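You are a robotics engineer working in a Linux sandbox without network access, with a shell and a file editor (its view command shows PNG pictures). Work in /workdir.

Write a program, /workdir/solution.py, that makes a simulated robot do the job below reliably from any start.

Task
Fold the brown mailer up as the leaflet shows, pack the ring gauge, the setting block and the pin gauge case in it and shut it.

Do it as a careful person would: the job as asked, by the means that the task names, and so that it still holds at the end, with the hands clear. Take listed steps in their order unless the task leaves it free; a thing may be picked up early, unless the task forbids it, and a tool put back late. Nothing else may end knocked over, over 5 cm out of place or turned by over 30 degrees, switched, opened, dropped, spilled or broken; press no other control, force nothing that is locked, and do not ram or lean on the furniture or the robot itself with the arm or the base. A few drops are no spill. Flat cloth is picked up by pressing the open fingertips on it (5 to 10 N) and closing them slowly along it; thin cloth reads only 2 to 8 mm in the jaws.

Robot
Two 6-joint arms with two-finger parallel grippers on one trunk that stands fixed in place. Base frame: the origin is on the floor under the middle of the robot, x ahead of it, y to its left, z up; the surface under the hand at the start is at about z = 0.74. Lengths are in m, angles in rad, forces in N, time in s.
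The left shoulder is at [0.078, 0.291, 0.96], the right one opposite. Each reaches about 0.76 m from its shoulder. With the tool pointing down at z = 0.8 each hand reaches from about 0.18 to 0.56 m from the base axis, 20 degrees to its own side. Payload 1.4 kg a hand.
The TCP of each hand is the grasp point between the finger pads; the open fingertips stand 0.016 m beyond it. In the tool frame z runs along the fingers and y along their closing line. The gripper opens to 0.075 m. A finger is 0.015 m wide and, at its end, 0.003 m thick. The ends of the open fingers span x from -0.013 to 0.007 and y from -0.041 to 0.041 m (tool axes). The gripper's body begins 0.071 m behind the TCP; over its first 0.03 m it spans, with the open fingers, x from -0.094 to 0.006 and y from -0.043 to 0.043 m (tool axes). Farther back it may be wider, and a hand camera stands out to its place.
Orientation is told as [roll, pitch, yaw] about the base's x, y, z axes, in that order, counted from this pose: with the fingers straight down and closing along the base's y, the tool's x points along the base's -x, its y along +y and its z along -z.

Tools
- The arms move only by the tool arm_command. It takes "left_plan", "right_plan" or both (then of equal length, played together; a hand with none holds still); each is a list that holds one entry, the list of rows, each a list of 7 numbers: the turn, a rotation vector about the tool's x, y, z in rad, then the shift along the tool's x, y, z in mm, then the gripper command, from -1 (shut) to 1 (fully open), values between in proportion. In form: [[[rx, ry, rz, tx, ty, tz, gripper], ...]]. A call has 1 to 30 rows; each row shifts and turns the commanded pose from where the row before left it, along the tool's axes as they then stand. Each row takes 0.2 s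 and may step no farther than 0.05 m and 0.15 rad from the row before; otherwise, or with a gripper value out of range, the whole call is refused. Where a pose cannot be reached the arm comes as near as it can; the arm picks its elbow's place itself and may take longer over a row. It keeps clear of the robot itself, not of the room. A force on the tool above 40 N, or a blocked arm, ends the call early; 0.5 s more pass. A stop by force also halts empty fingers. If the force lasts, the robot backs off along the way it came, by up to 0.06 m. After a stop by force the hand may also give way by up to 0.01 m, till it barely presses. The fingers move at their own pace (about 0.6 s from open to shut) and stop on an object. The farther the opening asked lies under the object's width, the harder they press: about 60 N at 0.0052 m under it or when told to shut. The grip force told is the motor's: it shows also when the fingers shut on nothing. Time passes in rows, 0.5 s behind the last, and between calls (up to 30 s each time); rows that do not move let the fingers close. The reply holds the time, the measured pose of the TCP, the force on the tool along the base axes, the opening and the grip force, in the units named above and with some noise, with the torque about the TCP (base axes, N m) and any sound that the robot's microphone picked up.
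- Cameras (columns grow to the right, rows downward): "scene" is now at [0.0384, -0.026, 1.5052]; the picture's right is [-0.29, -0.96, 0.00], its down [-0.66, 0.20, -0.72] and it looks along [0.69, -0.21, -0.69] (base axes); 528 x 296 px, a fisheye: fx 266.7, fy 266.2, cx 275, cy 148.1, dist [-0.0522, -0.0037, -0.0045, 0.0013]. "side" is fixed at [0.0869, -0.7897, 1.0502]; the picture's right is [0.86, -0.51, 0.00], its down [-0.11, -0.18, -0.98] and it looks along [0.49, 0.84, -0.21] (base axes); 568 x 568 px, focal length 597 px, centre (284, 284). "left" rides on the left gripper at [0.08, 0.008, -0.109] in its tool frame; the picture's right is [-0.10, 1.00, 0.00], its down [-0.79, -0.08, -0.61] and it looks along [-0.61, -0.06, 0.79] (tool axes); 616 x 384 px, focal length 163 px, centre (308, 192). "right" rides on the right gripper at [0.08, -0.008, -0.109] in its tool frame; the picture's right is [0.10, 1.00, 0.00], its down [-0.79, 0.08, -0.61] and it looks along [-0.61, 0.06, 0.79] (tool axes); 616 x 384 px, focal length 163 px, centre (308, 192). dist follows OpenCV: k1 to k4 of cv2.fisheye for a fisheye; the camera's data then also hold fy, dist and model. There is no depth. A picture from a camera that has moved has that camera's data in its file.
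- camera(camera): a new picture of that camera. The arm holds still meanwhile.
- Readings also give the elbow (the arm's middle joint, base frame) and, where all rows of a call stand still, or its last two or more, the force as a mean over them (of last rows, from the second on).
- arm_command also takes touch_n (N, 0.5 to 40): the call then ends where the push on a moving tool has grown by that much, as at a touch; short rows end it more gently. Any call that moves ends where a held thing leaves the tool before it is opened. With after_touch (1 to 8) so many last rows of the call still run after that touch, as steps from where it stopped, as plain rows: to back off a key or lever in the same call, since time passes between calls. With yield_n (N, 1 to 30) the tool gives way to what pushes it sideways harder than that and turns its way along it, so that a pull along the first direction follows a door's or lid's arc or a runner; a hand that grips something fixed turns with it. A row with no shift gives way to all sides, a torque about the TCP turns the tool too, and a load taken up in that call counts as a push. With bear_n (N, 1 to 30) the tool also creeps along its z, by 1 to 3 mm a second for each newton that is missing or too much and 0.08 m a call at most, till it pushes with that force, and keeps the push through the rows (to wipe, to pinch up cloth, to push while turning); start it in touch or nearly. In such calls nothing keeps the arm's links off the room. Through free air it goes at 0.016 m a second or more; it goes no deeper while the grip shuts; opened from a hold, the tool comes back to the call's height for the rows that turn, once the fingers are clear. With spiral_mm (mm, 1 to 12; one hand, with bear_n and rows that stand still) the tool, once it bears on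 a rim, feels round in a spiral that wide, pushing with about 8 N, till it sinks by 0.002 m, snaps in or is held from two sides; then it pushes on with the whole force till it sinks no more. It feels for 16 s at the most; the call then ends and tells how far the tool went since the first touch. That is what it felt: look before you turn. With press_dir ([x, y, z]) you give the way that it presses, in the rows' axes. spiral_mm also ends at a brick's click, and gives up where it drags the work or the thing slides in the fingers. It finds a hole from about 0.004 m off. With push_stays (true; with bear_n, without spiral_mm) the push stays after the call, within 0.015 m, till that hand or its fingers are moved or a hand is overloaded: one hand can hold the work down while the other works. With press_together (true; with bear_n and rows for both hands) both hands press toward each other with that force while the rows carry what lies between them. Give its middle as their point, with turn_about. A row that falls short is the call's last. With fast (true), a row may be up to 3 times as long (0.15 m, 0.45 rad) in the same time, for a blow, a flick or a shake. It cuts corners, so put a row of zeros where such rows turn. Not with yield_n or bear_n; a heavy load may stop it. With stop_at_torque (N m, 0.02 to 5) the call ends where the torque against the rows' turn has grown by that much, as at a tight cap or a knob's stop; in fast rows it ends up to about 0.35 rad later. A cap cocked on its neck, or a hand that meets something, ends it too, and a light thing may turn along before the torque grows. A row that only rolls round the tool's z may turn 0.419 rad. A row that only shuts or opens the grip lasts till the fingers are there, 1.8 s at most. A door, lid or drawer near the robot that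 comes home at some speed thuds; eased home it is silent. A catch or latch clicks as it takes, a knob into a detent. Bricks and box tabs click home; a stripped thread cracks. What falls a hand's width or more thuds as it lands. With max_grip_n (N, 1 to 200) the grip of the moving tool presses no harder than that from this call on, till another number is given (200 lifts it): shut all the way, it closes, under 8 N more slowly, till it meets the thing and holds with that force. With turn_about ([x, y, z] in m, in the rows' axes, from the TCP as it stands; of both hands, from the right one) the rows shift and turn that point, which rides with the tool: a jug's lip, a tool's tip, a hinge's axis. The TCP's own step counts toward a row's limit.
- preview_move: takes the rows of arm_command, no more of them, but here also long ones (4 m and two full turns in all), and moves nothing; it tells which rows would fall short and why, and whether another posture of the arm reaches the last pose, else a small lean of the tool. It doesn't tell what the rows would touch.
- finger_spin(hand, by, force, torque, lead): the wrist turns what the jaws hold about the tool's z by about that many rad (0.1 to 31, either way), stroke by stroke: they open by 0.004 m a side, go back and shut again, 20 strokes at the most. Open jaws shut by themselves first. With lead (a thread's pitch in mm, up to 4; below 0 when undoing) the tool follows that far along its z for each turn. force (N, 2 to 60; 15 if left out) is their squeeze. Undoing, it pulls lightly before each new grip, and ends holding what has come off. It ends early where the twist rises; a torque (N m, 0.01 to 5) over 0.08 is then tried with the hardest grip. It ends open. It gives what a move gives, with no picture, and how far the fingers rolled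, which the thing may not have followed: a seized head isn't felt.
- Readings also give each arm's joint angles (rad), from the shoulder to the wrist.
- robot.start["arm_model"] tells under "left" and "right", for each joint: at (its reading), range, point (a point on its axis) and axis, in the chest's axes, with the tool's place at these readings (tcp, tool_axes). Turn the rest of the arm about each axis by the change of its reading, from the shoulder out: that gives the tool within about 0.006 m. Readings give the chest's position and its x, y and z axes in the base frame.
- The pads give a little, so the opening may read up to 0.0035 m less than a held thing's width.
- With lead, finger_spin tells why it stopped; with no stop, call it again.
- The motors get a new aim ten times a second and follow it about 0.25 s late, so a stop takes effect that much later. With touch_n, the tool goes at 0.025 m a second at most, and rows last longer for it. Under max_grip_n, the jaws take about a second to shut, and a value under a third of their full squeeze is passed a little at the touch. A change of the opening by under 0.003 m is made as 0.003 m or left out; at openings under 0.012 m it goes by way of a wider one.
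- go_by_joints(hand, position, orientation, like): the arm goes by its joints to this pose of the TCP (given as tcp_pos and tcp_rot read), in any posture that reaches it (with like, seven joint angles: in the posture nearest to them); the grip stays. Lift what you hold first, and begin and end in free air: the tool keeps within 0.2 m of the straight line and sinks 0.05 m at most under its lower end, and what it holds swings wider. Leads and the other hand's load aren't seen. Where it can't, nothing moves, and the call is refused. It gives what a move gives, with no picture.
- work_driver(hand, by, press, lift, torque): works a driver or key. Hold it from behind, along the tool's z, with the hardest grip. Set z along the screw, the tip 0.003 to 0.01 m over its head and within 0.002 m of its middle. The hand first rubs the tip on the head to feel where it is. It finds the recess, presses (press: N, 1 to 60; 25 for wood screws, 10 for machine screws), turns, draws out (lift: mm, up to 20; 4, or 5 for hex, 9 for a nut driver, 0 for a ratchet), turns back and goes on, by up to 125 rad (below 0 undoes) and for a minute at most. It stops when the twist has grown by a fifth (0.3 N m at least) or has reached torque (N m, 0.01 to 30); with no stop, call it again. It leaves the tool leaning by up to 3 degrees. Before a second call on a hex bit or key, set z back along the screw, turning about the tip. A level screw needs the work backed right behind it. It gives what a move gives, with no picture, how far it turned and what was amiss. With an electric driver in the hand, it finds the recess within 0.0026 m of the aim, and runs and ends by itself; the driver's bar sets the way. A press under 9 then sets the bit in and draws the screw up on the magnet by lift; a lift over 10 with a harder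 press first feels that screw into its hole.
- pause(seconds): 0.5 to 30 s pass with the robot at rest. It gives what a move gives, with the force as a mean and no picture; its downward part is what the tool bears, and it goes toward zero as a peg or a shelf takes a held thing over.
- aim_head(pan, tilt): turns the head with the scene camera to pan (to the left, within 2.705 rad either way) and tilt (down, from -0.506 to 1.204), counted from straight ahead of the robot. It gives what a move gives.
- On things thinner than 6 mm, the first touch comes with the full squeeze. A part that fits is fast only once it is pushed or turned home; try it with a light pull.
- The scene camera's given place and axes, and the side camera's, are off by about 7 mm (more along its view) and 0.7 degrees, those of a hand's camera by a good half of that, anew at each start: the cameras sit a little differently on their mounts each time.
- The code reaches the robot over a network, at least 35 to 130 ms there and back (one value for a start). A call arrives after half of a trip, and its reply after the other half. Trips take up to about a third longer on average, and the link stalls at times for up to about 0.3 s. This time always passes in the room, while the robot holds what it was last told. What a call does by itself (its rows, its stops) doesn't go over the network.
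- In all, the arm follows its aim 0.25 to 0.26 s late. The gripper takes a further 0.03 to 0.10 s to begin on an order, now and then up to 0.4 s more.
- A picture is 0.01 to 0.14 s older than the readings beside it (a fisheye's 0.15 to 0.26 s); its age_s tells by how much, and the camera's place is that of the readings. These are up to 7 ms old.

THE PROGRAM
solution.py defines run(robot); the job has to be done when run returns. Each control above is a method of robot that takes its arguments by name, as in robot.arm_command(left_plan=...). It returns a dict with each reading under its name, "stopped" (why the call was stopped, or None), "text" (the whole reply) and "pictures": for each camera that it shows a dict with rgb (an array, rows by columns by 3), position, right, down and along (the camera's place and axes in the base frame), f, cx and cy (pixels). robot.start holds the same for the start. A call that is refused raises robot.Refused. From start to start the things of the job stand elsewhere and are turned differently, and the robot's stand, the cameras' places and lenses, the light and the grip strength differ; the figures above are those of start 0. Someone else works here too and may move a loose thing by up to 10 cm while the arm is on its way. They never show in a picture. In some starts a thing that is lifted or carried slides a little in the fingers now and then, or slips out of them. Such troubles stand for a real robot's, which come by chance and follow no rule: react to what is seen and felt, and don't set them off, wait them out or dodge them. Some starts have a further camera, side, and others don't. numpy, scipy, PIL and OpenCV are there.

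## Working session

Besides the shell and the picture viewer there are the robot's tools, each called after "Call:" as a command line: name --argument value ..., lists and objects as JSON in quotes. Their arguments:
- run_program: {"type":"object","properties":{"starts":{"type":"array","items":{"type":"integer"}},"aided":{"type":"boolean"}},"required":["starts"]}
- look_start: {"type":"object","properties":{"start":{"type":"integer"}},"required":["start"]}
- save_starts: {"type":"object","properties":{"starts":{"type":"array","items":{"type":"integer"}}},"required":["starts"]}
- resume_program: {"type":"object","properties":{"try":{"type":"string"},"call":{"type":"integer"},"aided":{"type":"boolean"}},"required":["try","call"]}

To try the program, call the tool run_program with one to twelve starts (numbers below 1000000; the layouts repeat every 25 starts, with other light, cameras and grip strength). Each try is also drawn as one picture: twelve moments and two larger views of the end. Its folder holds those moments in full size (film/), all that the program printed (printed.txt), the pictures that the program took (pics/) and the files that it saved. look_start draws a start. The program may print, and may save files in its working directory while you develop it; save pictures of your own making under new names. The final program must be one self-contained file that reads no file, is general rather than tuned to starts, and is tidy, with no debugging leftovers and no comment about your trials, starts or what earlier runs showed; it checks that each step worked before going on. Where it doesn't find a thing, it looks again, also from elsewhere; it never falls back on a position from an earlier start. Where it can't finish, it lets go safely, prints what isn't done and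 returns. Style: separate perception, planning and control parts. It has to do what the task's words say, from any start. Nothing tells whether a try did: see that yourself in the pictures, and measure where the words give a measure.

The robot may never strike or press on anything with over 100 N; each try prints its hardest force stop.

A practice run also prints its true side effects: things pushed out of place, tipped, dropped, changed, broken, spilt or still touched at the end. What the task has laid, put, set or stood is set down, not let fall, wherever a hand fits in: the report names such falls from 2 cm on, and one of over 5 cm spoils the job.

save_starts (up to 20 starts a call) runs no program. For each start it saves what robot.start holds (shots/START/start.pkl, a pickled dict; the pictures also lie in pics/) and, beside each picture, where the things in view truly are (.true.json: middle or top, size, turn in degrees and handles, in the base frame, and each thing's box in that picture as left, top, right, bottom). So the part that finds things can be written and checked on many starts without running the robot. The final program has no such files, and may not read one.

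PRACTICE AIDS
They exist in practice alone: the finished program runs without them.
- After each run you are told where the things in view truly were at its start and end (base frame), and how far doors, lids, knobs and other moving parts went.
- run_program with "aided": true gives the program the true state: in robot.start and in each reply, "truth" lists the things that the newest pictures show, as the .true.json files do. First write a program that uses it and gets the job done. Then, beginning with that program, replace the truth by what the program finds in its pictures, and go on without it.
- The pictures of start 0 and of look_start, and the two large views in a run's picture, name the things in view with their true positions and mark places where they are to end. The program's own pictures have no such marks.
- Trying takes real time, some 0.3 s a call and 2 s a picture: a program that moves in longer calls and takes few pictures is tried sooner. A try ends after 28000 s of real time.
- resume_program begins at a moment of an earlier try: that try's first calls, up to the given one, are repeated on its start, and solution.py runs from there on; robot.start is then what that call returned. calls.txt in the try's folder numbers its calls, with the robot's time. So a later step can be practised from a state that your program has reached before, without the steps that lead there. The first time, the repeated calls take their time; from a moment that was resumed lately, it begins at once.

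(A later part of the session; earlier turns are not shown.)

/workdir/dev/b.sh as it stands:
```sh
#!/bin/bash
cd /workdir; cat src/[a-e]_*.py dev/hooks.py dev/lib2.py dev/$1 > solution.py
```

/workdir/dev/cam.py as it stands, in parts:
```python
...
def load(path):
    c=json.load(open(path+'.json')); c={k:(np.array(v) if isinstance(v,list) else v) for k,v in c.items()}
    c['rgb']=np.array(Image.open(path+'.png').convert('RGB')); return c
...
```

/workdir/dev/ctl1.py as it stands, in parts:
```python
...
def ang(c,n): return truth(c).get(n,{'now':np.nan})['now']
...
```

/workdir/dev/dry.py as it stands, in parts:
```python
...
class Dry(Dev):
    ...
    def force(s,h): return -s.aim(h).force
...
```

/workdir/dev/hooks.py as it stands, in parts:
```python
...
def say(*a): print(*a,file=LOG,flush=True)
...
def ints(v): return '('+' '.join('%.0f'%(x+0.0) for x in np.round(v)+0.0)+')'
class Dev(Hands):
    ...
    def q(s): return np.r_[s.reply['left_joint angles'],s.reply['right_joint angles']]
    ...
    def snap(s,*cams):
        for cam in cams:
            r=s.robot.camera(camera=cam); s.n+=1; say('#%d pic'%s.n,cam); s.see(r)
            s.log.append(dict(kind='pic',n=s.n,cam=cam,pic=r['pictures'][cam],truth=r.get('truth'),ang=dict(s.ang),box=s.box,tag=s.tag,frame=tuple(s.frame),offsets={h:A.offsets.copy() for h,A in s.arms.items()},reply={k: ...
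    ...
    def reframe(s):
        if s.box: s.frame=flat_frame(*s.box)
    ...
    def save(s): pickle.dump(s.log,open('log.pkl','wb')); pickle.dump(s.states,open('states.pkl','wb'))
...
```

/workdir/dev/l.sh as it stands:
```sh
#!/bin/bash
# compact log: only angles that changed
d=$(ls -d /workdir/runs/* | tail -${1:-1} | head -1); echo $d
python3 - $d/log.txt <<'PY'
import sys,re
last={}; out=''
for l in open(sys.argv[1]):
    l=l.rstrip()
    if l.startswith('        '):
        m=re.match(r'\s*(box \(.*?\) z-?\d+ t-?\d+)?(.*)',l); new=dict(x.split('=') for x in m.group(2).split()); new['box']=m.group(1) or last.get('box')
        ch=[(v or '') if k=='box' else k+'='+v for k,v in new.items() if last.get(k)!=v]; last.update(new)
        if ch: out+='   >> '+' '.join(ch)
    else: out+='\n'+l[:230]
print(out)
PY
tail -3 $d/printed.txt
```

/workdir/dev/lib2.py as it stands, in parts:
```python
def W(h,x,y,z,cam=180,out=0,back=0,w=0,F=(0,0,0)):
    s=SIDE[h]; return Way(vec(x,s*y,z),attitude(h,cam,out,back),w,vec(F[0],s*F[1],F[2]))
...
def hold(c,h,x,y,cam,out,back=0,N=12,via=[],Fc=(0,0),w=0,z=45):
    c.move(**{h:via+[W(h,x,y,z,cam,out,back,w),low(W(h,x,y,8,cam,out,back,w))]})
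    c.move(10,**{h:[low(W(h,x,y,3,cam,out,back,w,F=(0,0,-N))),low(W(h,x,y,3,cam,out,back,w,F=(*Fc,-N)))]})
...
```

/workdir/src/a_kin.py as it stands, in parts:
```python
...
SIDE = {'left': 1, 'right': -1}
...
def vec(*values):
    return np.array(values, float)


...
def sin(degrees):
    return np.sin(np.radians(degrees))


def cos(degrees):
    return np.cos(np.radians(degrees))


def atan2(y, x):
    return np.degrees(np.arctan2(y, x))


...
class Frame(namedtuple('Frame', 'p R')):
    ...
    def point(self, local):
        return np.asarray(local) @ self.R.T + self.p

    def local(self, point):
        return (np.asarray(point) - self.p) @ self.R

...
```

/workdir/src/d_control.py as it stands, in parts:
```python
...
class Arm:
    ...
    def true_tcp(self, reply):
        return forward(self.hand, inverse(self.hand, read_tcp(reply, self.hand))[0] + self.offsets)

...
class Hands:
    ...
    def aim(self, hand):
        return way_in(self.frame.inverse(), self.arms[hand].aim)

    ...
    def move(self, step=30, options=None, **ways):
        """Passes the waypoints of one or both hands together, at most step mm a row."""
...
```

```bash
cd /workdir/dev; ./l.sh 2 | cut -c1-200; ./l.sh 4 | cut -c1-200; grep -n "#171\|#172\|#174" -A1 ../runs/058_start2/log.txt | cut -c1-250
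```

```text
/workdir/runs/059_start2
   >> F=91 B=87 Lfe=90 Lbe=89 Lo=89 Lt=86 Li=73 Rfe=92 Rbe=92 Rt=1 box (374 5 -3) z0 t0
restored /workdir/runs/058_start2/states.pkl 171
#172 403s again | l (2 70 110) err(3 3 2) F(-1 0 -2) w14.3   >> Lo=51 Lt=47 Li=42 Lw=2 box (374 5 -3) z1 t0
#173 404s again | l (-2 111 112) err(2 0 3) F(4 -3 1) w72.1   >> Lo=29 Lt=39 Li=35 box (374 5 -3) z0 t0
#174 pic side
#175 408s again | l (-2 92 40) err(-1 10 -4) F(-2 1 2) w72.1   >> Lo=14 Lt=45 Li=40
#176 409s again | l (2 94 30) err(2 0 1) F(-3 2 0) w63.9   >> Lo=16 Lt=44 Li=39 box (374 5 -3) z1 t0
#177 410s again | l (2 100 22) err(-1 4 -1) F(0 0 1) w39.9   >> box (374 5 -3) z0 t0
#178 412s again | l (2 100 22) err(-1 4 -1) F(-1 0 1) w24.0
#179 413s again | l (2 100 22) err(-1 4 -1) F(1 0 2) w13.9
#180 414s again | l (2 100 22) err(-1 4 -1) F(0 0 1) w10.0   >> Lfe=88 Lbe=88
#181 416s again | l (2 100 22) err(-1 3 -1) F(0 0 1) w2.4   >> Lfe=86 Lbe=86 box (374 5 -3) z1 t0
#182 pic side
#183 pic left
#184 418s again | l (2 100 22) err(-1 4 -2) F(-1 0 0) w20.2   >> box (374 5 -3) z0 t0
#185 419s again | l (2 100 22) err(-1 4 -2) F(-1 1 0) w40.1
#186 pic side
#187 pic left
/workdir/runs/057_start2
   >> F=91 B=87 Lfe=90 Lo=90 Lt=53 Li=124 Rfe=92 Rbe=92 Rt=1 box (374 4 -3) z0 t0
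restored /workdir/runs/055_start2/states.pkl 166
#167 399s press | l (2 100 22) err(6 -4 4) F(0 0 0) w13.9   >> Lt=51 Li=123 box (374 4 -3) z1 t0
#168 400s press | l (18 100 22) err(-6 -3 2) F(1 -1 0) w14.1   >> box (374 4 -3) z0 t0
#169 403s press | l (14 98 25) err(0 0 0) F(1 0 0) w8.8
   !! #169 ['stopped in row 2 (left hand): the held thing left the tool; the commanded pose is now the measured one']   >> Lt=57 Li=122 box (374 4 -3) z1 t0
#170 404s press | l (18 100 22) err(0 -2 2) F(-4 0 3) w10.5   >> Li=121 Rfe=93 Rbe=93 box (376 3 -4) z1 t0
#171 405s press | l (18 100 14) err(2 -2 6) F(-2 -1 6) w10.5   >> Lt=58 Rbe=94
#172 406s press | l (18 100 10) err(1 -2 8) F(-4 0 18) w10.2   >> Lt=60 Li=119
#173 408s press | l (21 96 20) err(0 0 0) F(-1 0 1) w10.4
   !! #173 ['stopped in row 3 (left hand): the held thing left the tool; the commanded pose is now the measured one']   >> Lt=65 Li=114 box (377 3 -5) z1 t0
#174 410s press | l (18 100 10) err(1 -3 5) F(-3 2 24) w10.2   >> Lt=68 Li=111
#175 411s press | l (18 100 9) err(-5 -1 0) F(-2 -1 27) w10.2   >> Lt=70 Li=110
#176 412s press | l (12 100 8) err(0 0 0) F(-2 1 31) w10.4
   !! #176 ["left hand out of reach, approached as far as the arm can: row 2 (row 2: the arm would meet the robot's body; s"]   >> Li=109
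TROUBLE a move fell short: out of reach
#177 pic left
#178 pic right
#179 pic side
23:#171 399s top | l (0 99 22) err(9 -27 14) F(-2 -5 9) w13.8
24-        box (374 5 -3) z0 t0 F=91 B=87 Lfe=90 Lo=89 Lt=86 Li=73 Rfe=92 Rbe=92 Rt=1 Lbe=89
25:#172 400s top | l (0 100 22) err(9 -26 14) F(0 -6 7) w8.8
26-#173 pic left
27:#174 402s top | l (0 100 22) err(11 -39 17) F(-3 -8 7) w39.3
28-        box (375 8 -4) z0 t0 F=91 B=87 Lfe=90 Lo=89 Lt=86 Li=70 Rfe=92 Rbe=92 Rt=1 Lbe=89
```

```bash
cd /workdir/dev; cat > exp18.py <<'E'
def experiment(c):
    c.reframe(); c.guard=25; K,H='left','right'; c.tag='in'
    def T(y,z,out,Fy=0,Fz=0,back=20,x=6,w=13): return W(K,x,y-w/2-3,z,180,out,back,w,(0,Fy,-Fz))
    def L(Fy): a=c.aim(H); return a._replace(force=vec(0,-Fy,-16))
    for y,z,out,Fy,Fz in ((86,32,-6,4,9),(88,26,-14,5,9),(91,20,-20,5,9),(94,16,-22,5,10),(96,14,-22,6,10),(97,13,-22,8,12),(97,12,-22,10,14)):
        c.move(3,left=[T(y,z,out,Fy,Fz)]*2,right=[L(Fy*0.7)])
    c.snap(K)
    c.move(5,left=[T(70,20,-22)],right=[L(0)]); c.snap(K)
E
./b.sh exp18.py
```

```text
(no output)
```

Call:
resume_program --try "058_start2" --call 171 --aided true

```text
start 2: the program ran to its end; ended at 408 s after 10 calls; force stops 0; side effects: mailer right front ear is still touched; mailer right back ear is still touched; mailer left inner is still touched; mailer lid is still touched; picture: runs/061_start2/film.png
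truly, at the start (base frame, m): brown mailer middle [0.389, 0.031, 0.741], turned -88.0 degrees; ring gauge middle [0.727, 0.368, 0.748], turned -105.0 degrees; brown mailer inside top [0.393, 0.031, 0.743], turned -88.0 degrees; setting block middle [0.535, 0.274, 0.748], turned 149.0 degrees; pin gauge case middle [0.511, -0.377, 0.748], turned -105.0 degrees; brown mailer right front ear middle [0.297, -0.1, 0.741], turned to -0.0 degrees (shut 90.0, open 0.0); brown mailer front wall middle [0.292, 0.027, 0.741], turned to 0.0 degrees (shut 90.0, open 0.0); brown mailer right outer wall middle [0.394, -0.109, 0.741], turned to -0.0 degrees (shut 90.0, open 0.0); brown mailer right wall top middle [0.396, -0.149, 0.741], turned to 0.0 degrees (shut 90.0, open 0.0); brown mailer right inner wall middle [0.397, -0.188, 0.741], turned to 0.0 degrees (shut 90.0, open 0.0); brown mailer right back ear middle [0.491, -0.093, 0.741], turned to 0.0 degrees (shut 90.0, open 0.0); brown mailer left front ear middle [0.288, 0.155, 0.741], turned to -0.0 degrees (shut 90.0, open 0.0); brown mailer back wall middle [0.488, 0.034, 0.741], turned to -0.0 degrees (shut 90.0, open 0.0); brown mailer left inner wall middle [0.382, 0.25, 0.741], turned to 0.0 degrees (shut 90.0, open 0.0); brown mailer left outer wall middle [0.385, 0.171, 0.741], turned to 0.0 degrees (shut 90.0, open 0.0); brown mailer left wall top middle [0.383, 0.211, 0.741], turned to 0.0 degrees (shut 90.0, open 0.0)
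truly, at the end (base frame, m): brown mailer middle [0.374, 0.005, 0.741], turned -93.0 degrees; ring gauge middle [0.727, 0.368, 0.748], turned -105.0 degrees; brown mailer inside top [0.378, 0.004, 0.743], turned -93.0 degrees; setting block middle [0.535, 0.274, 0.748], turned 149.0 degrees; pin gauge case middle [0.511, -0.377, 0.748], turned -105.0 degrees; brown mailer left inner wall middle [0.379, 0.093, 0.78], turned to 79.8 degrees (shut 90.0, open 0.0); brown mailer right front ear middle [0.335, -0.094, 0.776], turned to 88.5 degrees (shut 90.0, open 0.0); brown mailer left outer wall middle [0.379, 0.108, 0.778], turned to 89.2 degrees (shut 90.0, open 0.0); brown mailer right outer wall middle [0.366, -0.135, 0.742], turned to 0.2 degrees (shut 90.0, open 0.0); brown mailer right back ear middle [0.404, -0.098, 0.778], turned to 88.7 degrees (shut 90.0, open 0.0); brown mailer left front ear middle [0.346, 0.106, 0.776], turned to 89.5 degrees (shut 90.0, open 0.0); brown mailer left wall top middle [0.379, 0.105, 0.815], turned to 86.6 degrees (shut 90.0, open 0.0); brown mailer right wall top middle [0.364, -0.175, 0.742], turned to 0.8 degrees (shut 90.0, open 0.0); brown mailer back wall middle [0.437, 0.001, 0.778], turned to 86.8 degrees (shut 90.0, open 0.0); brown mailer front wall middle [0.313, 0.008, 0.778], turned to 91.1 degrees (shut 90.0, open 0.0); brown mailer right inner wall middle [0.362, -0.214, 0.743], turned to 0.3 degrees (shut 90.0, open 0.0)
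truly, parts that move: brown mailer right front ear turns from 90 (shut) to 0 (open) degrees: -0 at the start, -0 to 91.6 on the way, 88.5 at the end; brown mailer front wall turns from 90 (shut) to 0 (open) degrees: 0 at the start, 0 to 91.1 on the way, 91.1 at the end; brown mailer right outer wall turns from 90 (shut) to 0 (open) degrees: -0 at the start, -0 to 0.3 on the way, 0.2 at the end; brown mailer right wall top turns from 90 (shut) to 0 (open) degrees: 0 at the start, 0 to 0.8 on the way, 0.8 at the end; brown mailer right inner wall turns from 90 (shut) to 0 (open) degrees: 0 at the start, 0 to 0.3 on the way, 0.3 at the end; brown mailer right back ear turns from 90 (shut) to 0 (open) degrees: 0 at the start, 0 to 91.9 on the way, 88.7 at the end; brown mailer left front ear turns from 90 (shut) to 0 (open) degrees: -0 at the start, -0 to 89.5 on the way, 89.5 at the end; brown mailer back wall turns from 90 (shut) to 0 (open) degrees: -0 at the start, -0 to 86.8 on the way, 86.8 at the end
```

```bash
cd /workdir/dev; ./l.sh
```

```text
/workdir/runs/061_start2
   >> F=91 B=87 Lfe=90 Lbe=89 Lo=89 Lt=86 Li=73 Rfe=92 Rbe=92 Rt=1 box (374 5 -3) z0 t0
restored /workdir/runs/058_start2/states.pkl 171
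#172 401s in | l (6 76 32) err(0 -3 -7) F(-1 -2 5) w13.9 | r (0 -98 10) err(-5 -7 -7) F(0 2 18) w2.0   >> Lt=87 Li=79 Lbe=90
#173 403s in | l (6 78 26) err(-1 -5 -5) F(-1 -4 8) w13.8 | r (0 -98 10) err(-6 -8 -8) F(-1 2 17) w2.0
#174 404s in | l (6 81 20) err(-1 -9 -2) F(-3 -2 7) w13.6 | r (0 -98 10) err(-5 -9 -8) F(-1 4 22) w2.0
   !! #174 ['the left forearm leant on something, up to 8 N']   >> Rfe=90 Rbe=91
#175 405s in | l (6 84 16) err(-1 -12 1) F(-6 -3 12) w13.4 | r (0 -98 10) err(-4 -8 -7) F(-1 3 23) w2.2
   !! #175 ['the left forearm leant on something, up to 14 N']   >> Rfe=89 Rbe=89
#176 406s in | l (6 86 14) err(-1 -13 1) F(-3 -8 12) w13.8 | r (0 -98 10) err(-4 -9 -7) F(0 5 22) w2.2
   !! #176 ['the left forearm leant on something, up to 10 N']
#177 407s in | l (6 88 13) err(-1 -12 0) F(-3 -10 16) w13.4 | r (0 -98 10) err(-6 -11 -8) F(1 6 21) w2.2
   !! #177 ['the left forearm leant on something, up to 8 N']   >> Li=80
#178 408s in | l (5 76 12) err(0 0 0) F(-3 -11 18) w13.4 | r (-5 -110 2) err(0 0 0) F(0 5 20) w2.2
   !! #178 ["right hand out of reach, approached as far as the arm can: row 1 (row 1: the arm would meet the robot's body; ", 'the left forearm leant on something, up to 9 N']   >> Rfe=88
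TROUBLE a move fell short: out of reach
#179 pic left
#180 pic right
#181 pic side
```

```bash
cd /workdir; ls runs/061_start2/pics runs/060_start2/pics runs/055_start2/pics; python3 - <<'E'
from PIL import Image
import glob
fs=[sorted(glob.glob('runs/061_start2/pics/*left.png'))[-1],sorted(glob.glob('runs/061_start2/pics/*right.png'))[-1],'runs/060_start2/pics/230_left.png',sorted(glob.glob('runs/055_start2/pics/*left.png'))[-1]]
W=Image.new('RGB',(1600,1200))
for k,f in enumerate(fs):
    im=Image.open(f).convert('RGB'); 
    im=im.crop((208,110,408,260)) if k!=1 else im.crop((108,60,368,255))
    W.paste(im.resize((800,600),Image.LANCZOS),(800*(k%2),600*(k//2)))
W.save('/tmp/a.png')
E
```

```text
runs/055_start2/pics:
215_side.json
215_side.png
216_left.json
216_left.png
219_side.json
219_side.png
220_left.json
220_left.png

runs/060_start2/pics:
225_side.json
225_side.png
226_left.json
226_left.png
228_left.json
228_left.png
230_left.json
230_left.png
234_side.json
234_side.png
235_left.json
235_left.png

runs/061_start2/pics:
230_left.json
230_left.png
231_right.json
231_right.png
232_side.json
232_side.png
```

View /tmp/a.png

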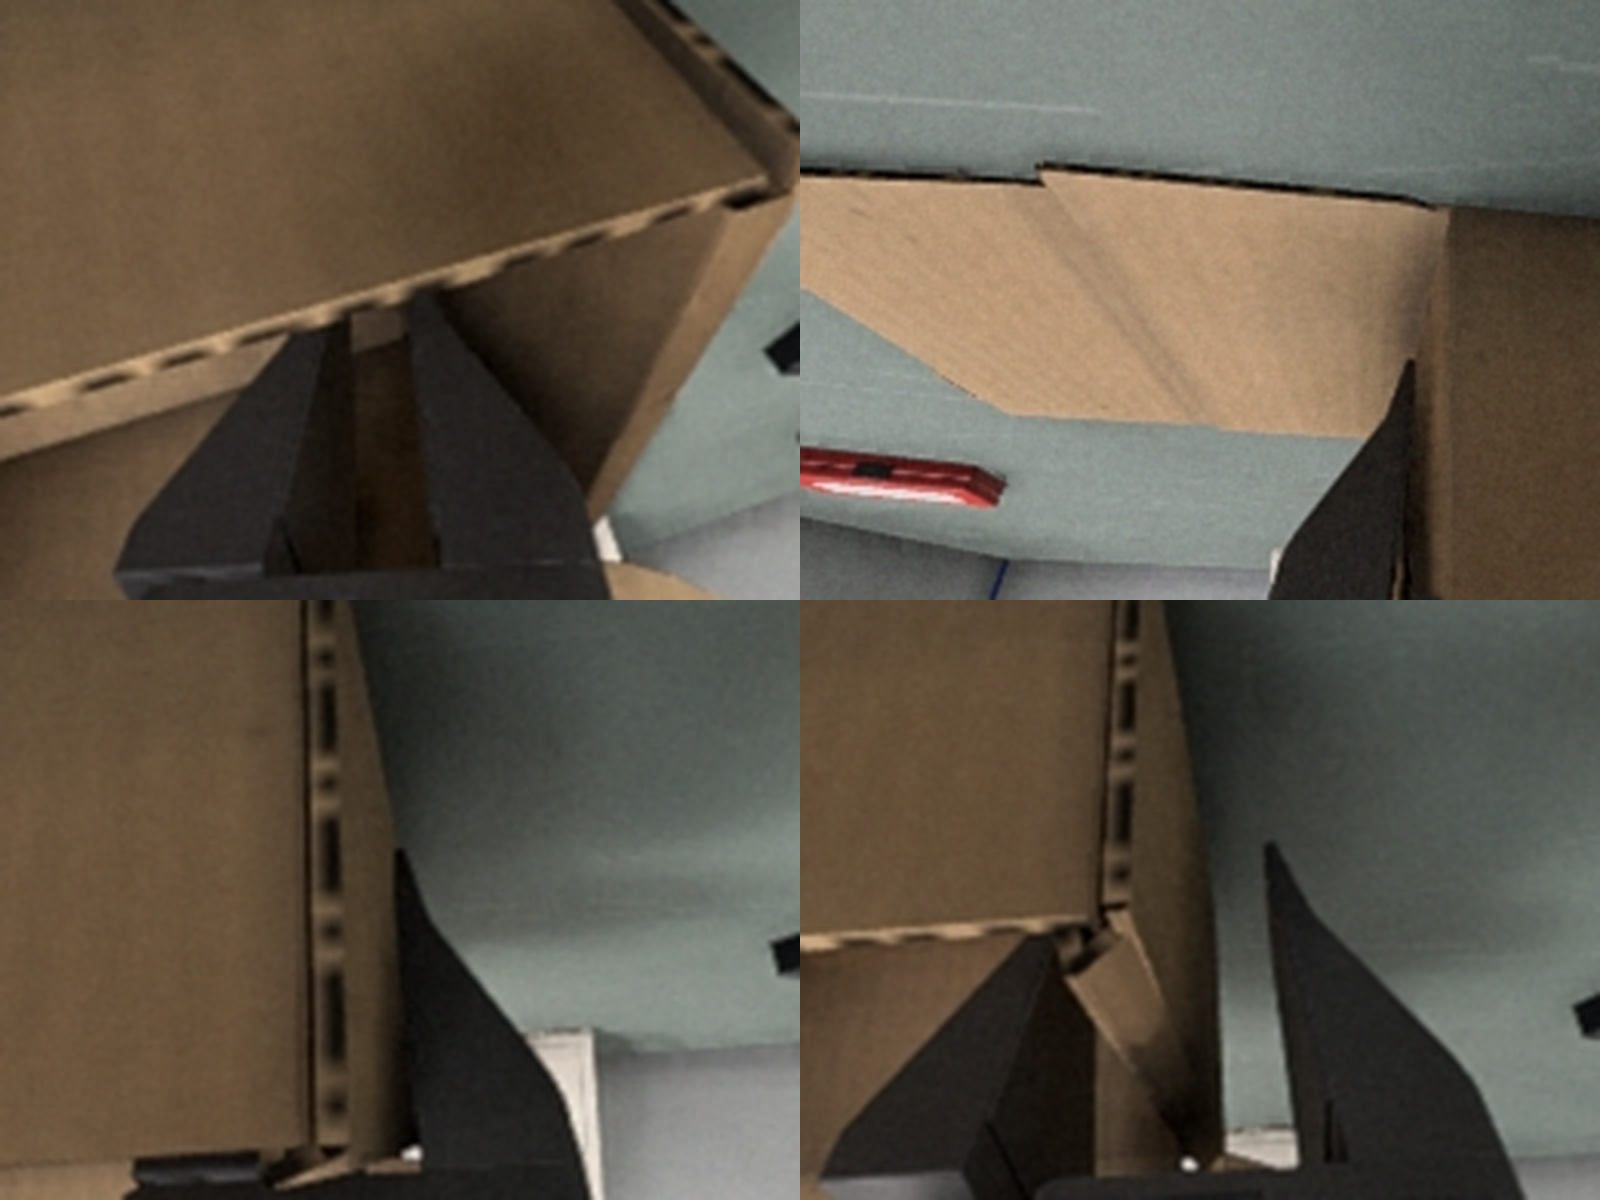

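```bash
cd /workdir/dev; cat > exp18.py <<'E'
def lean(c,K):
    R=c.frame.R.T@c.arms[K].true_tcp(c.reply).R; say('      lean %.1f out %.1f grip %.1f'%(atan2(R[0,2],-R[2,2]),atan2(-R[1,2]*SIDE[K],-R[2,2]),c.reply[K+'_grip_force']))
def experiment(c):
    c.reframe(); c.guard=25; K,H='left','right'; c.tag='press'
    def Q(w,z,x=30,y=100,Fz=0,b=42): return W(K,x,y,z,180,0,b,w,(0,0,-Fz))
    if os.environ.get('DRY'): c.ang.update(F=90,B=88,Lw=2,Lid=-18,Rbe=90,Rfe=90,Lbe=90,Lfe=90,Lo=90,Lt=55,Li=123); c.move(left=[Q(10,22,2,b=22)],right=[W(H,3,98,10,180,0,28)]); say('----')
    c.move(4,left=[Q(14,34)]); c.arms[K].contact=vec(6,0,-62); c.move(3,dict(max_grip_n=8),left=[Q(0,34)]*7); lean(c,K)
    for z,F in ((26,0),(24,8),(23,15),(23,20),(23,24),(23,28),(23,31)):
        c.move(3,left=[Q(0,z,Fz=F)]*2); lean(c,K)
    c.snap('side',K); c.move(3,dict(max_grip_n=200),left=[Q(0,23,Fz=28)]*4); c.snap(K)
    c.move(5,left=[Q(22,23,Fz=20)]); c.move(4,left=[Q(22,34)]); c.move(5,left=[Q(40,34)]); c.snap('side',K)
E
./b.sh exp18.py; BOX="375 5 -4" python3 dry.py
```

```text
1 press [16]: Rfe r -1@14(7 -2 -38); Rbe r -1@15(-37 -2 -20); Lfe l 3@14(7 -19 -25); Lbe l 4@15(-20 5 -18); Lo l -1@14(7 -20 -27); Lt l -1@14(7 -20 -27); Li l 0@15(1 -5 -12)
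----
2 press [8]: Lfe l 4@0(-3 5 -20); Lbe l 4@0(-19 5 -15); Lo l 1@0(-7 5 -36); Lt l 1@0(-35 5 -24); Li l 1@0(1 -5 -12)
3 press [9]: Lfe l 0@2(7 0 -23); Lbe l -1@3(-23 0 -12); Lo l -1@1(7 3 -22); Lt l -1@3(-27 -1 -18); Li l -1@1(-17 -2 -26)
      lean -2.8 out -1.7 grip 0.0
4 press [4]: Lfe l -1@0(7 0 -25); Lbe l -1@0(-27 0 -12); Lo l -1@1(7 3 -51); Lt l -1@2(-7 -2 -48); Li l -1@2(7 -3 -44)
      lean -2.8 out -1.7 grip 0.0
5 press [4]: Lfe l -1@0(7 0 -43); Lbe l -1@0(-30 0 -12); Lo l -1@2(7 3 -58); Lt l -1@2(-21 0 -36); Li l -1@2(0 -2 -52)
      lean -2.8 out -1.7 grip 0.0
6 press [4]: Lfe l -1@0(7 0 -43); Lbe l -1@0(-30 0 -12); Lo l -1@0(7 3 -58); Lt l -1@2(-7 2 -48); Li l -1@1(0 -2 -52)
      lean -2.8 out -1.7 grip 0.0
7 press [3]: Lfe l -1@0(7 0 -50); Lbe l -1@0(0 0 -19); Lo l -1@0(7 3 -58); Lt l -1@0(-7 2 -48); Li l -1@0(0 -2 -52)
      lean -2.8 out -1.7 grip 0.0
8 press [3]: Lfe l -1@0(7 0 -50); Lbe l -1@0(0 0 -19); Lo l -1@0(7 3 -58); Lt l -1@0(-7 2 -48); Li l -1@0(0 -2 -52)
      lean -2.8 out -1.7 grip 0.0
9 press [3]: Lfe l -1@0(7 0 -50); Lbe l -1@0(0 0 -19); Lo l -1@0(7 3 -58); Lt l -1@0(-7 2 -48); Li l -1@0(0 -2 -52)
      lean -2.8 out -1.7 grip 0.0
10 press [2]: Lfe l -1@0(7 0 -50); Lbe l -1@0(0 0 -19); Lo l -1@0(7 3 -58); Lt l -1@0(-7 2 -48); Li l -1@0(0 -2 -52)
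      lean -2.8 out -1.7 grip 0.0
11 press [4]: Lfe l -1@0(7 0 -50); Lbe l -1@0(0 0 -19); Lo l -1@0(7 3 -58); Lt l -1@0(-7 2 -48); Li l -1@0(0 -2 -52)
12 press [3]: Lfe l 2@0(4 4 -31); Lbe l 2@0(-7 4 -26); Lo l -1@0(-28 4 -28); Lt l -1@0(-3 4 -50); Li l -1@0(1 -4 -12)
13 press [7]: Lo l 6@0(7 11 -55); Lt l 6@0(6 -4 -71); Li l 6@0(6 -4 -71)
```

Call:
resume_program --try "055_start2" --call 165 --aided true

```text
start 2: the program ran to its end; ended at 418 s after 19 calls; force stops 0; side effects: mailer right front ear is still touched; mailer right back ear is still touched; mailer left inner is still touched; picture: runs/062_start2/film.png
truly, at the start (base frame, m): brown mailer middle [0.389, 0.031, 0.741], turned -88.0 degrees; ring gauge middle [0.727, 0.368, 0.748], turned -105.0 degrees; brown mailer inside top [0.393, 0.031, 0.743], turned -88.0 degrees; setting block middle [0.535, 0.274, 0.748], turned 149.0 degrees; pin gauge case middle [0.511, -0.377, 0.748], turned -105.0 degrees; brown mailer right front ear middle [0.297, -0.1, 0.741], turned to -0.0 degrees (shut 90.0, open 0.0); brown mailer front wall middle [0.292, 0.027, 0.741], turned to 0.0 degrees (shut 90.0, open 0.0); brown mailer right outer wall middle [0.394, -0.109, 0.741], turned to -0.0 degrees (shut 90.0, open 0.0); brown mailer right wall top middle [0.396, -0.149, 0.741], turned to 0.0 degrees (shut 90.0, open 0.0); brown mailer right inner wall middle [0.397, -0.188, 0.741], turned to 0.0 degrees (shut 90.0, open 0.0); brown mailer right back ear middle [0.491, -0.093, 0.741], turned to 0.0 degrees (shut 90.0, open 0.0); brown mailer left front ear middle [0.288, 0.155, 0.741], turned to -0.0 degrees (shut 90.0, open 0.0); brown mailer back wall middle [0.488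, 0.034, 0.741], turned to -0.0 degrees (shut 90.0, open 0.0); brown mailer left inner wall middle [0.382, 0.25, 0.741], turned to 0.0 degrees (shut 90.0, open 0.0); brown mailer left outer wall middle [0.385, 0.171, 0.741], turned to 0.0 degrees (shut 90.0, open 0.0); brown mailer left wall top middle [0.383, 0.211, 0.741], turned to 0.0 degrees (shut 90.0, open 0.0)
truly, at the end (base frame, m): brown mailer middle [0.38, 0.002, 0.742], turned -96.0 degrees; ring gauge middle [0.727, 0.368, 0.748], turned -105.0 degrees; brown mailer inside top [0.384, 0.002, 0.743], turned -96.0 degrees; setting block middle [0.535, 0.274, 0.748], turned 149.0 degrees; pin gauge case middle [0.511, -0.377, 0.748], turned -105.0 degrees; brown mailer left outer wall middle [0.391, 0.106, 0.779], turned to 88.9 degrees (shut 90.0, open 0.0); brown mailer left inner wall middle [0.389, 0.088, 0.785], turned to 104.8 degrees (shut 90.0, open 0.0); brown mailer right front ear middle [0.337, -0.092, 0.776], turned to 94.2 degrees (shut 90.0, open 0.0); brown mailer left wall top middle [0.391, 0.103, 0.817], turned to 55.9 degrees (shut 90.0, open 0.0); brown mailer left front ear middle [0.357, 0.105, 0.777], turned to 89.5 degrees (shut 90.0, open 0.0); brown mailer right outer wall middle [0.366, -0.137, 0.742], turned to 0.3 degrees (shut 90.0, open 0.0); brown mailer right back ear middle [0.406, -0.098, 0.778], turned to 95.0 degrees (shut 90.0, open 0.0); brown mailer right wall top middle [0.362, -0.177, 0.742], turned to 0.8 degrees (shut 90.0, open 0.0); brown mailer front wall middle [0.32, 0.008, 0.778], turned to 91.0 degrees (shut 90.0, open 0.0); brown mailer back wall middle [0.443, -0.004, 0.778], turned to 86.9 degrees (shut 90.0, open 0.0); brown mailer left lid wing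 middle [0.478, 0.112, 0.872], turned to 2.4 degrees (shut 90.0, open 0.0)
truly, parts that move: brown mailer right front ear turns from 90 (shut) to 0 (open) degrees: -0 at the start, -0 to 94.8 on the way, 94.2 at the end; brown mailer front wall turns from 90 (shut) to 0 (open) degrees: 0 at the start, 0 to 91.3 on the way, 91 at the end; brown mailer right outer wall turns from 90 (shut) to 0 (open) degrees: -0 at the start, -0 to 0.3 on the way, 0.3 at the end; brown mailer right wall top turns from 90 (shut) to 0 (open) degrees: 0 at the start, 0 to 0.8 on the way, 0.8 at the end; brown mailer right inner wall turns from 90 (shut) to 0 (open) degrees: 0 at the start, 0 to 0.3 on the way, 0.3 at the end; brown mailer right back ear turns from 90 (shut) to 0 (open) degrees: 0 at the start, 0 to 95.8 on the way, 95 at the end; brown mailer left front ear turns from 90 (shut) to 0 (open) degrees: -0 at the start, -0 to 90.1 on the way, 89.5 at the end; brown mailer back wall turns from 90 (shut) to 0 (open) degrees: -0 at the start, -0 to 87 on the way, 86.9 at the end
```

```bash
cd /workdir/dev; ./l.sh
```

```text
/workdir/runs/062_start2
   >> F=91 B=87 Lfe=90 Lo=90 Lt=46 Li=126 Rfe=92 Rbe=92 Rt=1 box (374 4 -3) z0 t0
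restored /workdir/runs/055_start2/states.pkl 165
#166 397s press | l (11 96 27) err(0 0 0) F(-1 0 0) w14.6
   !! #166 ['stopped in row 4 (left hand): the held thing left the tool; the commanded pose is now the measured one']   >> Lt=50 Li=123 box (374 5 -3) z1 t0
#167 399s press | l (30 100 34) err(-8 -4 -3) F(1 -2 -1) w13.9   >> Lt=51 Rfe=94 Rbe=94 box (380 4 -5) z2 t1
#168 403s press | l (30 100 34) err(-7 -3 -3) F(1 -2 0) w11.4   >> Lt=54 Li=122
      lean 40.7 out 1.1 grip 3.8
#169 404s press | l (30 100 26) err(-5 -4 1) F(-2 0 4) w10.4   >> Lt=57 Rbe=95 box (382 2 -6) z1 t0
      lean 41.6 out 1.6 grip 4.8
#170 406s press | l (30 100 24) err(-5 -4 -1) F(-1 0 10) w9.4   >> Lt=60 Li=119 Rfe=95 Rbe=96 box (381 1 -7) z1 t0
      lean 41.6 out 1.2 grip 6.2
#171 407s press | l (30 100 23) err(-6 -4 -1) F(-1 1 21) w9.2   >> Lt=63 Li=117
      lean 41.4 out 1.3 grip 6.6
#172 408s press | l (30 100 23) err(-8 -3 -3) F(-2 0 25) w9.4   >> Lt=66 Li=114
      lean 41.1 out 1.1 grip 6.5
#173 410s press | l (30 100 23) err(-11 -1 -9) F(-1 -2 26) w9.4   >> Lt=68 Li=112
      lean 40.3 out 0.7 grip 6.7
#174 411s press | l (30 100 23) err(-12 -1 -10) F(-1 -1 30) w9.4
      lean 40.0 out 0.4 grip 6.5
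#175 412s press | l (30 100 23) err(-13 -1 -11) F(1 0 33) w9.4   >> Lt=69 Li=111
      lean 40.0 out 0.4 grip 7.0
#176 pic side
#177 pic left
#178 413s press | l (30 100 23) err(-12 -1 -10) F(-2 -1 31) w8.7
#179 pic left
#180 415s press | l (30 100 23) err(-8 -8 -4) F(-3 -1 24) w22.3   >> Lo=89 Lt=74 Li=94
#181 417s press | l (30 100 34) err(-4 -5 -2) F(1 -2 -2) w22.4   >> Lo=90 Lt=60 Li=110 Rfe=94 Rbe=95 Lw=2 box (380 2 -6) z1 t0
#182 418s press | l (30 100 34) err(-4 -5 -1) F(0 0 -2) w39.6   >> Lo=89 Lt=56 Li=105
#183 pic side
#184 pic left
```

```bash
cd /workdir; python3 - <<'E'
import pickle,numpy as np
S=lambda d:np.sin(np.radians(d));C=lambda d:np.cos(np.radians(d))
for r in ('055','057','060','061','062'):
    for st in pickle.load(open('runs/%s_start2/states.pkl'%r,'rb')):
        a=st['ang']; o,t,i=a['Lo'],a['Lt'],a['Li']
        if o+t+i<250: continue
        p=np.array([103.3,1.4])+73*np.array([C(o),S(o)])+6.8*np.array([C(o+t),S(o+t)])
        e=p+74*np.array([C(o+t+i),S(o+t+i)])
        print(r,st['n'],'o%.1f t%.1f i%.1f'%(o,t,i),'hinge %.1f %.1f tip %.1f %.2f'%(*p,*e),'ears',a['Lfe'],a['Lbe'],'FB',a['F'],a['B'])
E
```

```text
055 164 o90.4 t27.0 i133.9 hinge 99.7 80.4 tip 75.9 10.34 ears 90.1 90.1 FB 91.3 87.0
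055 165 o90.4 t45.6 i126.5 hinge 97.9 79.1 tip 88.2 5.75 ears 90.1 90.1 FB 91.3 87.0
055 166 o90.4 t53.1 i123.7 hinge 97.3 78.4 tip 93.7 4.53 ears 90.1 90.0 FB 91.2 87.0
055 167 o90.4 t56.9 i122.6 hinge 97.1 78.1 tip 96.9 4.07 ears 89.9 89.9 FB 91.2 87.0
055 170 o90.3 t53.4 i119.6 hinge 97.4 78.4 tip 88.8 4.93 ears 90.0 90.0 FB 91.2 87.0
055 171 o89.9 t46.8 i117.1 hinge 98.5 79.1 tip 77.8 8.00 ears 90.0 90.0 FB 91.2 87.0
057 167 o90.3 t50.7 i123.1 hinge 97.6 78.7 tip 90.0 5.07 ears 90.1 90.0 FB 91.2 87.0
057 168 o90.4 t50.9 i123.3 hinge 97.5 78.6 tip 90.5 4.98 ears 90.0 90.0 FB 91.2 87.0
057 169 o90.4 t57.0 i122.2 hinge 97.1 78.1 tip 96.5 4.06 ears 90.0 90.0 FB 91.2 87.0
057 170 o90.4 t56.8 i121.1 hinge 97.1 78.1 tip 94.9 4.11 ears 90.0 90.0 FB 91.2 87.0
057 171 o90.4 t57.6 i120.6 hinge 97.0 78.0 tip 95.2 4.02 ears 90.0 90.0 FB 91.2 87.0
057 172 o90.3 t59.5 i119.2 hinge 97.0 77.8 tip 95.7 3.83 ears 90.0 90.0 FB 91.2 87.0
057 173 o90.1 t64.9 i114.2 hinge 97.0 77.3 tip 96.0 3.28 ears 89.7 90.0 FB 91.2 87.0
057 174 o90.0 t68.5 i110.8 hinge 97.0 76.9 tip 96.1 2.90 ears 89.6 90.0 FB 91.1 87.0
057 175 o89.9 t69.5 i109.8 hinge 97.1 76.8 tip 96.0 2.80 ears 89.6 90.0 FB 91.1 87.0
057 176 o89.9 t70.0 i109.1 hinge 97.0 76.7 tip 95.8 2.75 ears 89.6 90.0 FB 91.1 87.0
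060 166 o90.3 t50.5 i122.9 hinge 97.6 78.7 tip 89.5 5.14 ears 90.0 90.0 FB 91.2 87.0
060 167 o90.3 t52.7 i122.1 hinge 97.5 78.5 tip 91.2 4.76 ears 90.1 90.0 FB 91.2 87.0
060 168 o90.3 t52.4 i122.2 hinge 97.5 78.5 tip 90.9 4.81 ears 90.0 90.0 FB 91.2 87.0
060 169 o90.2 t55.3 i119.8 hinge 97.4 78.3 tip 91.4 4.50 ears 90.1 90.0 FB 91.2 87.0
060 170 o89.8 t64.8 i110.6 hinge 97.4 77.3 tip 91.2 3.58 ears 89.6 89.8 FB 91.2 87.0
060 171 o89.7 t68.8 i106.8 hinge 97.4 76.9 tip 91.3 3.14 ears 89.6 89.7 FB 91.2 87.0
060 172 o89.7 t70.3 i105.5 hinge 97.3 76.7 tip 91.5 2.95 ears 89.6 89.6 FB 91.1 87.0
060 173 o89.7 t70.3 i105.4 hinge 97.3 76.7 tip 91.4 2.96 ears 89.6 89.6 FB 91.1 87.0
060 176 o89.8 t69.7 i106.6 hinge 97.2 76.8 tip 92.2 2.95 ears 89.6 89.6 FB 91.1 87.0
060 178 o90.0 t69.8 i110.2 hinge 96.9 76.7 tip 96.9 2.75 ears 89.6 89.6 FB 91.1 86.9
060 180 o89.9 t69.6 i109.2 hinge 97.1 76.8 tip 95.4 2.80 ears 89.6 89.6 FB 91.0 86.9
060 181 o89.8 t59.7 i112.3 hinge 97.7 77.9 tip 87.1 4.61 ears 89.6 89.6 FB 91.1 86.9
060 182 o89.2 t55.8 i107.9 hinge 98.7 78.3 tip 77.0 7.56 ears 89.6 89.6 FB 91.0 86.9
061 172 o89.2 t87.4 i78.6 hinge 97.5 74.8 tip 78.6 3.25 ears 89.5 89.5 FB 91.1 86.8
061 173 o89.2 t87.4 i78.7 hinge 97.5 74.8 tip 78.8 3.22 ears 89.5 89.5 FB 91.1 86.8
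061 174 o89.2 t87.2 i78.9 hinge 97.5 74.8 tip 78.8 3.24 ears 89.5 89.5 FB 91.1 86.8
061 175 o89.2 t87.1 i79.1 hinge 97.5 74.8 tip 78.9 3.22 ears 89.5 89.5 FB 91.1 86.8
061 176 o89.2 t87.0 i79.3 hinge 97.5 74.8 tip 79.0 3.20 ears 89.5 89.5 FB 91.1 86.8
061 177 o89.2 t86.8 i79.5 hinge 97.5 74.9 tip 79.0 3.22 ears 89.5 89.5 FB 91.1 86.8
061 178 o89.2 t86.7 i79.7 hinge 97.5 74.9 tip 79.1 3.20 ears 89.5 89.5 FB 91.1 86.8
062 166 o90.3 t50.3 i123.0 hinge 97.7 78.7 tip 89.4 5.18 ears 90.0 90.1 FB 91.2 87.0
062 167 o90.3 t50.7 i123.2 hinge 97.6 78.7 tip 90.2 5.06 ears 90.0 90.1 FB 91.2 87.0
062 168 o90.4 t54.2 i122.4 hinge 97.2 78.3 tip 93.4 4.44 ears 90.1 90.1 FB 91.2 87.0
062 169 o90.4 t56.6 i121.5 hinge 97.1 78.1 tip 95.2 4.13 ears 90.0 90.1 FB 91.2 87.0
062 170 o90.3 t60.3 i119.3 hinge 97.0 77.7 tip 96.9 3.74 ears 90.0 90.1 FB 91.2 87.0
062 171 o90.3 t62.8 i116.9 hinge 96.9 77.5 tip 96.9 3.48 ears 89.8 90.1 FB 91.2 87.0
062 172 o90.1 t66.4 i113.5 hinge 96.9 77.1 tip 96.9 3.11 ears 89.7 90.1 FB 91.1 87.0
062 173 o90.1 t67.5 i112.4 hinge 96.9 77.0 tip 96.9 2.99 ears 89.7 90.1 FB 91.1 87.0
062 174 o90.0 t68.5 i111.5 hinge 97.0 76.9 tip 97.0 2.89 ears 89.6 90.1 FB 91.1 87.0
062 175 o90.0 t69.1 i110.9 hinge 96.9 76.8 tip 96.9 2.83 ears 89.6 90.1 FB 91.1 87.0
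062 178 o90.0 t69.4 i110.7 hinge 96.9 76.8 tip 97.1 2.79 ears 89.6 90.1 FB 91.1 87.0
062 180 o89.2 t74.4 i93.7 hinge 97.8 76.3 tip 81.5 4.12 ears 89.5 90.1 FB 91.1 87.0
062 181 o89.6 t59.9 i109.6 hinge 98.0 77.8 tip 84.0 5.18 ears 89.6 90.1 FB 91.0 86.9
```

```bash
cd /workdir/dev; cat > exp19.py <<'E'
def experiment(c):
    c.reframe(); K,H='left','right'; c.tag='look'
    for x,y in ((75,98),(10,98),(80,250),(10,250)):
        c.move(left=[W(K,x+40,y,40,180,0,22,75),W(K,x+40,y,22,180,0,22,75)]); c.snap(K)
    hold(c,H,0,0,150,30,10,N=14)
    def T(y,Fz,z=2,x=33): return W(K,x,y+30*cos(8),z+30*sin(8),180,-8,0,60,(0,0,-Fz))
    def U(y,Fz,z=2,x=33): return W(K,x,y-30*cos(8),z+30*sin(8),180,-8,0,60,(0,0,-Fz))
    for x in (33,0):
        c.move(left=[U(84,0,40,x),U(84,0,10,x)]); c.move(4,left=[U(84,4,2,x)]*2)
        for y in np.arange(88,124,3):
            c.quiet=True; c.move(3,left=[U(y,4,2,x)]); c.quiet=False; p=c.frame.local(c.arms[K].true_tcp(c.reply).point([0,30,16])); q=c.frame.local(c.arms[K].true_tcp(c.reply).point([0,-30,16])); p=p if p[1]>q[1] else q
            say('x',x,'cmd',y,np.round(p,1),ints(c.force(K)))
        c.move(left=[U(110,0,30,x)])
E
./b.sh exp19.py; BOX="375 5 -4" python3 dry.py | grep -v "^x" | head; cat cam.py | head -60
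```

```text
7 look [8]: hands 0@7(0 -40 -55)(-58 13 -38); hands-cmd 4@7(7 -51 -49)(-94 39 -71)
8 look [3]: hands 0@0(3 -40 -64)(-56 16 -43); hands-cmd 3@0(7 -53 -63)(-94 37 -74)
9 look [2]: hands 0@0(0 -49 -55)(-52 4 -33); hands-cmd 9@1(7 -53 -63)(-94 43 -71)
10 look [1]: hands 0@0(4 -52 -53)(-48 7 -31); hands-cmd 12@0(7 -53 -55)(-94 43 -71)
11 look [1]: hands 0@0(-6 -43 -81)(-70 20 -49)
12 look [1]: hands 1@0(3 -53 -64)(-54 13 -38)
13 look [1]: hands 1@0(-18 -43 -88)(-84 21 -51)
14 look [1]: hands 3@0(-18 -43 -88)(-84 21 -51)
15 look [1]: hands 6@0(-18 -43 -88)(-86 22 -52)
16 look [1]: hands 8@0(-18 -43 -88)(-86 22 -52)
import numpy as np, json, cv2
from PIL import Image
def load(path):
    c=json.load(open(path+'.json')); c={k:(np.array(v) if isinstance(v,list) else v) for k,v in c.items()}
    c['rgb']=np.array(Image.open(path+'.png').convert('RGB')); return c
def project(c,P):
    P=np.asarray(P,float)-c['position']
    x,y,z=P@c['right'],P@c['down'],P@c['along']
    if c.get('model')=='fisheye':
        r=np.hypot(x,y)+1e-12; th=np.arctan2(r,z); k=c['dist']; t2=th*th
        d=th*(1+t2*(k[0]+t2*(k[1]+t2*(k[2]+t2*k[3]))))
        return np.stack([c['cx']+c['f']*d*x/r,c['cy']+c['fy']*d*y/r],-1)
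    z=np.maximum(z,1e-4)
    return np.stack([c['cx']+c['f']*x/z,c['cy']+c['f']*y/z],-1)
def rectify(c,origin,yaw,xr,yr,res=0.001,z=0.743):
    xs=np.arange(xr[1],xr[0],-res); ys=np.arange(yr[1],yr[0],-res)
    X,Y=np.meshgrid(xs,ys,indexing='ij')
    P=np.stack([origin[0]+np.cos(yaw)*X-np.sin(yaw)*Y,origin[1]+np.sin(yaw)*X+np.cos(yaw)*Y,z+0*X],-1)
    uv=project(c,P).astype(np.float32)-0.5
    return cv2.remap(c['rgb'],uv[...,0],uv[...,1],cv2.INTER_CUBIC)
```

Call:
resume_program --try "020_start2" --call 5 --aided true

```text
start 2: the program ran to its end; ended at 50 s after 40 calls; force stops 0; side effects: mailer is still touched; picture: runs/063_start2/film.png
truly, at the start (base frame, m): brown mailer middle [0.389, 0.031, 0.741], turned -88.0 degrees; ring gauge middle [0.727, 0.368, 0.748], turned -105.0 degrees; brown mailer inside top [0.393, 0.031, 0.743], turned -88.0 degrees; setting block middle [0.535, 0.274, 0.748], turned 149.0 degrees; pin gauge case middle [0.511, -0.377, 0.748], turned -105.0 degrees; brown mailer right front ear middle [0.297, -0.1, 0.741], turned to -0.0 degrees (shut 90.0, open 0.0); brown mailer front wall middle [0.292, 0.027, 0.741], turned to 0.0 degrees (shut 90.0, open 0.0); brown mailer right outer wall middle [0.394, -0.109, 0.741], turned to -0.0 degrees (shut 90.0, open 0.0); brown mailer right wall top middle [0.396, -0.149, 0.741], turned to 0.0 degrees (shut 90.0, open 0.0); brown mailer right inner wall middle [0.397, -0.188, 0.741], turned to 0.0 degrees (shut 90.0, open 0.0); brown mailer right back ear middle [0.491, -0.093, 0.741], turned to 0.0 degrees (shut 90.0, open 0.0); brown mailer left front ear middle [0.288, 0.155, 0.741], turned to -0.0 degrees (shut 90.0, open 0.0); brown mailer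 back wall middle [0.488, 0.034, 0.741], turned to -0.0 degrees (shut 90.0, open 0.0); brown mailer left inner wall middle [0.382, 0.25, 0.741], turned to 0.0 degrees (shut 90.0, open 0.0); brown mailer left outer wall middle [0.385, 0.171, 0.741], turned to 0.0 degrees (shut 90.0, open 0.0); brown mailer left wall top middle [0.383, 0.211, 0.741], turned to 0.0 degrees (shut 90.0, open 0.0)
truly, at the end (base frame, m): brown mailer middle [0.368, 0.004, 0.741], turned -90.0 degrees; brown mailer inside top [0.372, 0.004, 0.743], turned -90.0 degrees; setting block middle [0.543, 0.216, 0.748], turned 148.0 degrees; brown mailer left outer wall middle [0.368, 0.144, 0.741], turned to 0.0 degrees (shut 90.0, open 0.0); brown mailer front wall middle [0.271, 0.004, 0.742], turned to 0.0 degrees (shut 90.0, open 0.0); brown mailer back wall middle [0.466, 0.004, 0.741], turned to 0.0 degrees (shut 90.0, open 0.0); brown mailer left wall top middle [0.368, 0.184, 0.742], turned to 0.1 degrees (shut 90.0, open 0.0); brown mailer left front ear middle [0.272, 0.132, 0.742], turned to 0.0 degrees (shut 90.0, open 0.0); brown mailer left back ear middle [0.465, 0.131, 0.742], turned to 0.0 degrees (shut 90.0, open 0.0); brown mailer right outer wall middle [0.368, -0.136, 0.741], turned to 0.0 degrees (shut 90.0, open 0.0); brown mailer right front ear middle [0.272, -0.124, 0.742], turned to 0.0 degrees (shut 90.0, open 0.0); brown mailer left inner wall middle [0.368, 0.223, 0.742], turned to -0.0 degrees (shut 90.0, open 0.0); brown mailer right back ear middle [0.465, -0.124, 0.742], turned to 0.0 degrees (shut 90.0, open 0.0); brown mailer right wall top middle [0.368, -0.176, 0.742], turned to 0.1 degrees (shut 90.0, open 0.0); brown mailer lid middle [0.563, 0.004,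 0.742], turned to -0.0 degrees (shut 90.0, open 0.0); brown mailer left lid wing middle [0.563, 0.123, 0.742], turned to 0.0 degrees (shut 90.0, open 0.0)
truly, parts that move: brown mailer right front ear turns from 90 (shut) to 0 (open) degrees: -0 at the start, -0 to -0 on the way, 0 at the end; brown mailer front wall turns from 90 (shut) to 0 (open) degrees: 0 at the start, 0 to 0 on the way, 0 at the end; brown mailer right outer wall turns from 90 (shut) to 0 (open) degrees: -0 at the start, -0 to -0 on the way, 0 at the end; brown mailer right wall top turns from 90 (shut) to 0 (open) degrees: 0 at the start, 0 to 0.1 on the way, 0.1 at the end; brown mailer right inner wall turns from 90 (shut) to 0 (open) degrees: 0 at the start, 0 to 0 on the way, -0 at the end; brown mailer right back ear turns from 90 (shut) to 0 (open) degrees: 0 at the start, 0 to 0 on the way, 0 at the end; brown mailer left front ear turns from 90 (shut) to 0 (open) degrees: -0 at the start, -0 to -0 on the way, 0 at the end; brown mailer back wall turns from 90 (shut) to 0 (open) degrees: -0 at the start, -0 to -0 on the way, 0 at the end
```

```bash
cd /workdir/dev; ./l.sh; python3 - <<'E'
from PIL import Image
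import glob
d=sorted(glob.glob('/workdir/runs/*'))[-1]
fs=[f for f in sorted(glob.glob(d+'/pics/*left.png')) if '/000' not in f][:4]
W=Image.new('RGB',(1600,1000))
for k,f in enumerate(fs):
    im=Image.open(f).convert('RGB').crop((148,0,468,200))
    W.paste(im.resize((800,500),Image.LANCZOS),(800*(k%2),500*(k//2)))
W.save('/tmp/a.png')
E
```

```text
/workdir/runs/063_start2
   >> box (368 4 0) z0 t0
restored /workdir/runs/020_start2/states.pkl 5
#6 13s look | l (115 98 22) err(-2 1 -3) F(2 0 1) w75.0
#7 pic left
#8 14s look | l (50 98 22) err(-1 0 -1) F(1 0 2) w75.0
#9 pic left
#10 17s look | l (120 250 22) err(-2 1 -3) F(-2 0 1) w75.0
#11 pic left
#12 18s look | l (50 250 22) err(-2 0 -3) F(0 0 2) w75.0
#13 pic left
#14 20s look | r (0 0 12) err(-3 -2 -3) F(1 -1 2) w0.0
#15 22s look | r (0 0 7) err(-6 -6 -4) F(0 -1 17) w0.0
#16 25s look | l (33 54 14) err(-3 12 -1) F(0 3 2) w58.7
#17 26s look | l (33 54 6) err(-2 10 1) F(1 3 7) w58.7
x 33 cmd 88 [32.1 96.5 12.7] (2 -1 5)
x 33 cmd 91 [32.  96.2 12.7] (3 -2 5)
x 33 cmd 94 [32.6 96.9 12.3] (2 -2 3)
x 33 cmd 97 [33.  97.5 11.8] (3 -2 5)
x 33 cmd 100 [33.  97.9 11.1] (3 -2 4)
x 33 cmd 103 [33.3 98.3 10.7] (5 -4 3)
x 33 cmd 106 [33.3 98.7 10.3] (3 -2 4)
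x 33 cmd 109 [33.4 99.3  9.9] (4 -6 3)
x 33 cmd 112 [33.4 99.5  9.3] (3 -4 4)
x 33 cmd 115 [33.5 99.8  8.5] (5 -5 2)
x 33 cmd 118 [ 33.  100.5   8.3] (2 -4 2)
x 33 cmd 121 [ 33.3 102.5   8.1] (2 -4 2)
#30 37s look | l (33 80 34) err(-3 -2 -1) F(1 -1 -1) w59.0
#31 38s look | l (0 54 14) err(1 13 1) F(-1 2 1) w58.8
#32 39s look | l (0 54 6) err(0 11 2) F(0 4 6) w58.7
x 0 cmd 88 [ 0.8 95.8 13.1] (1 1 7)
x 0 cmd 91 [ 1.3 96.1 13.1] (3 -2 6)
x 0 cmd 94 [ 2.  97.1 13. ] (4 -1 4)
x 0 cmd 97 [ 2.6 98.  12.4] (2 -3 4)
x 0 cmd 100 [ 2.8 98.4 12. ] (4 -4 4)
x 0 cmd 103 [ 2.8 98.9 11. ] (2 -2 3)
x 0 cmd 106 [ 2.7 99.2 10.4] (2 -3 4)
x 0 cmd 109 [  3.2 100.1  10. ] (3 -2 3)
x 0 cmd 112 [  3.  100.4   9.5] (4 -5 2)
x 0 cmd 115 [  3.  100.3   8.8] (4 -4 2)
x 0 cmd 118 [  2.6 101.2   8.5] (2 -4 3)
x 0 cmd 121 [  2.9 101.7   7.9] (2 -4 2)
#45 50s look | l (0 80 34) err(-3 -4 1) F(-1 1 -2) w59.0
```

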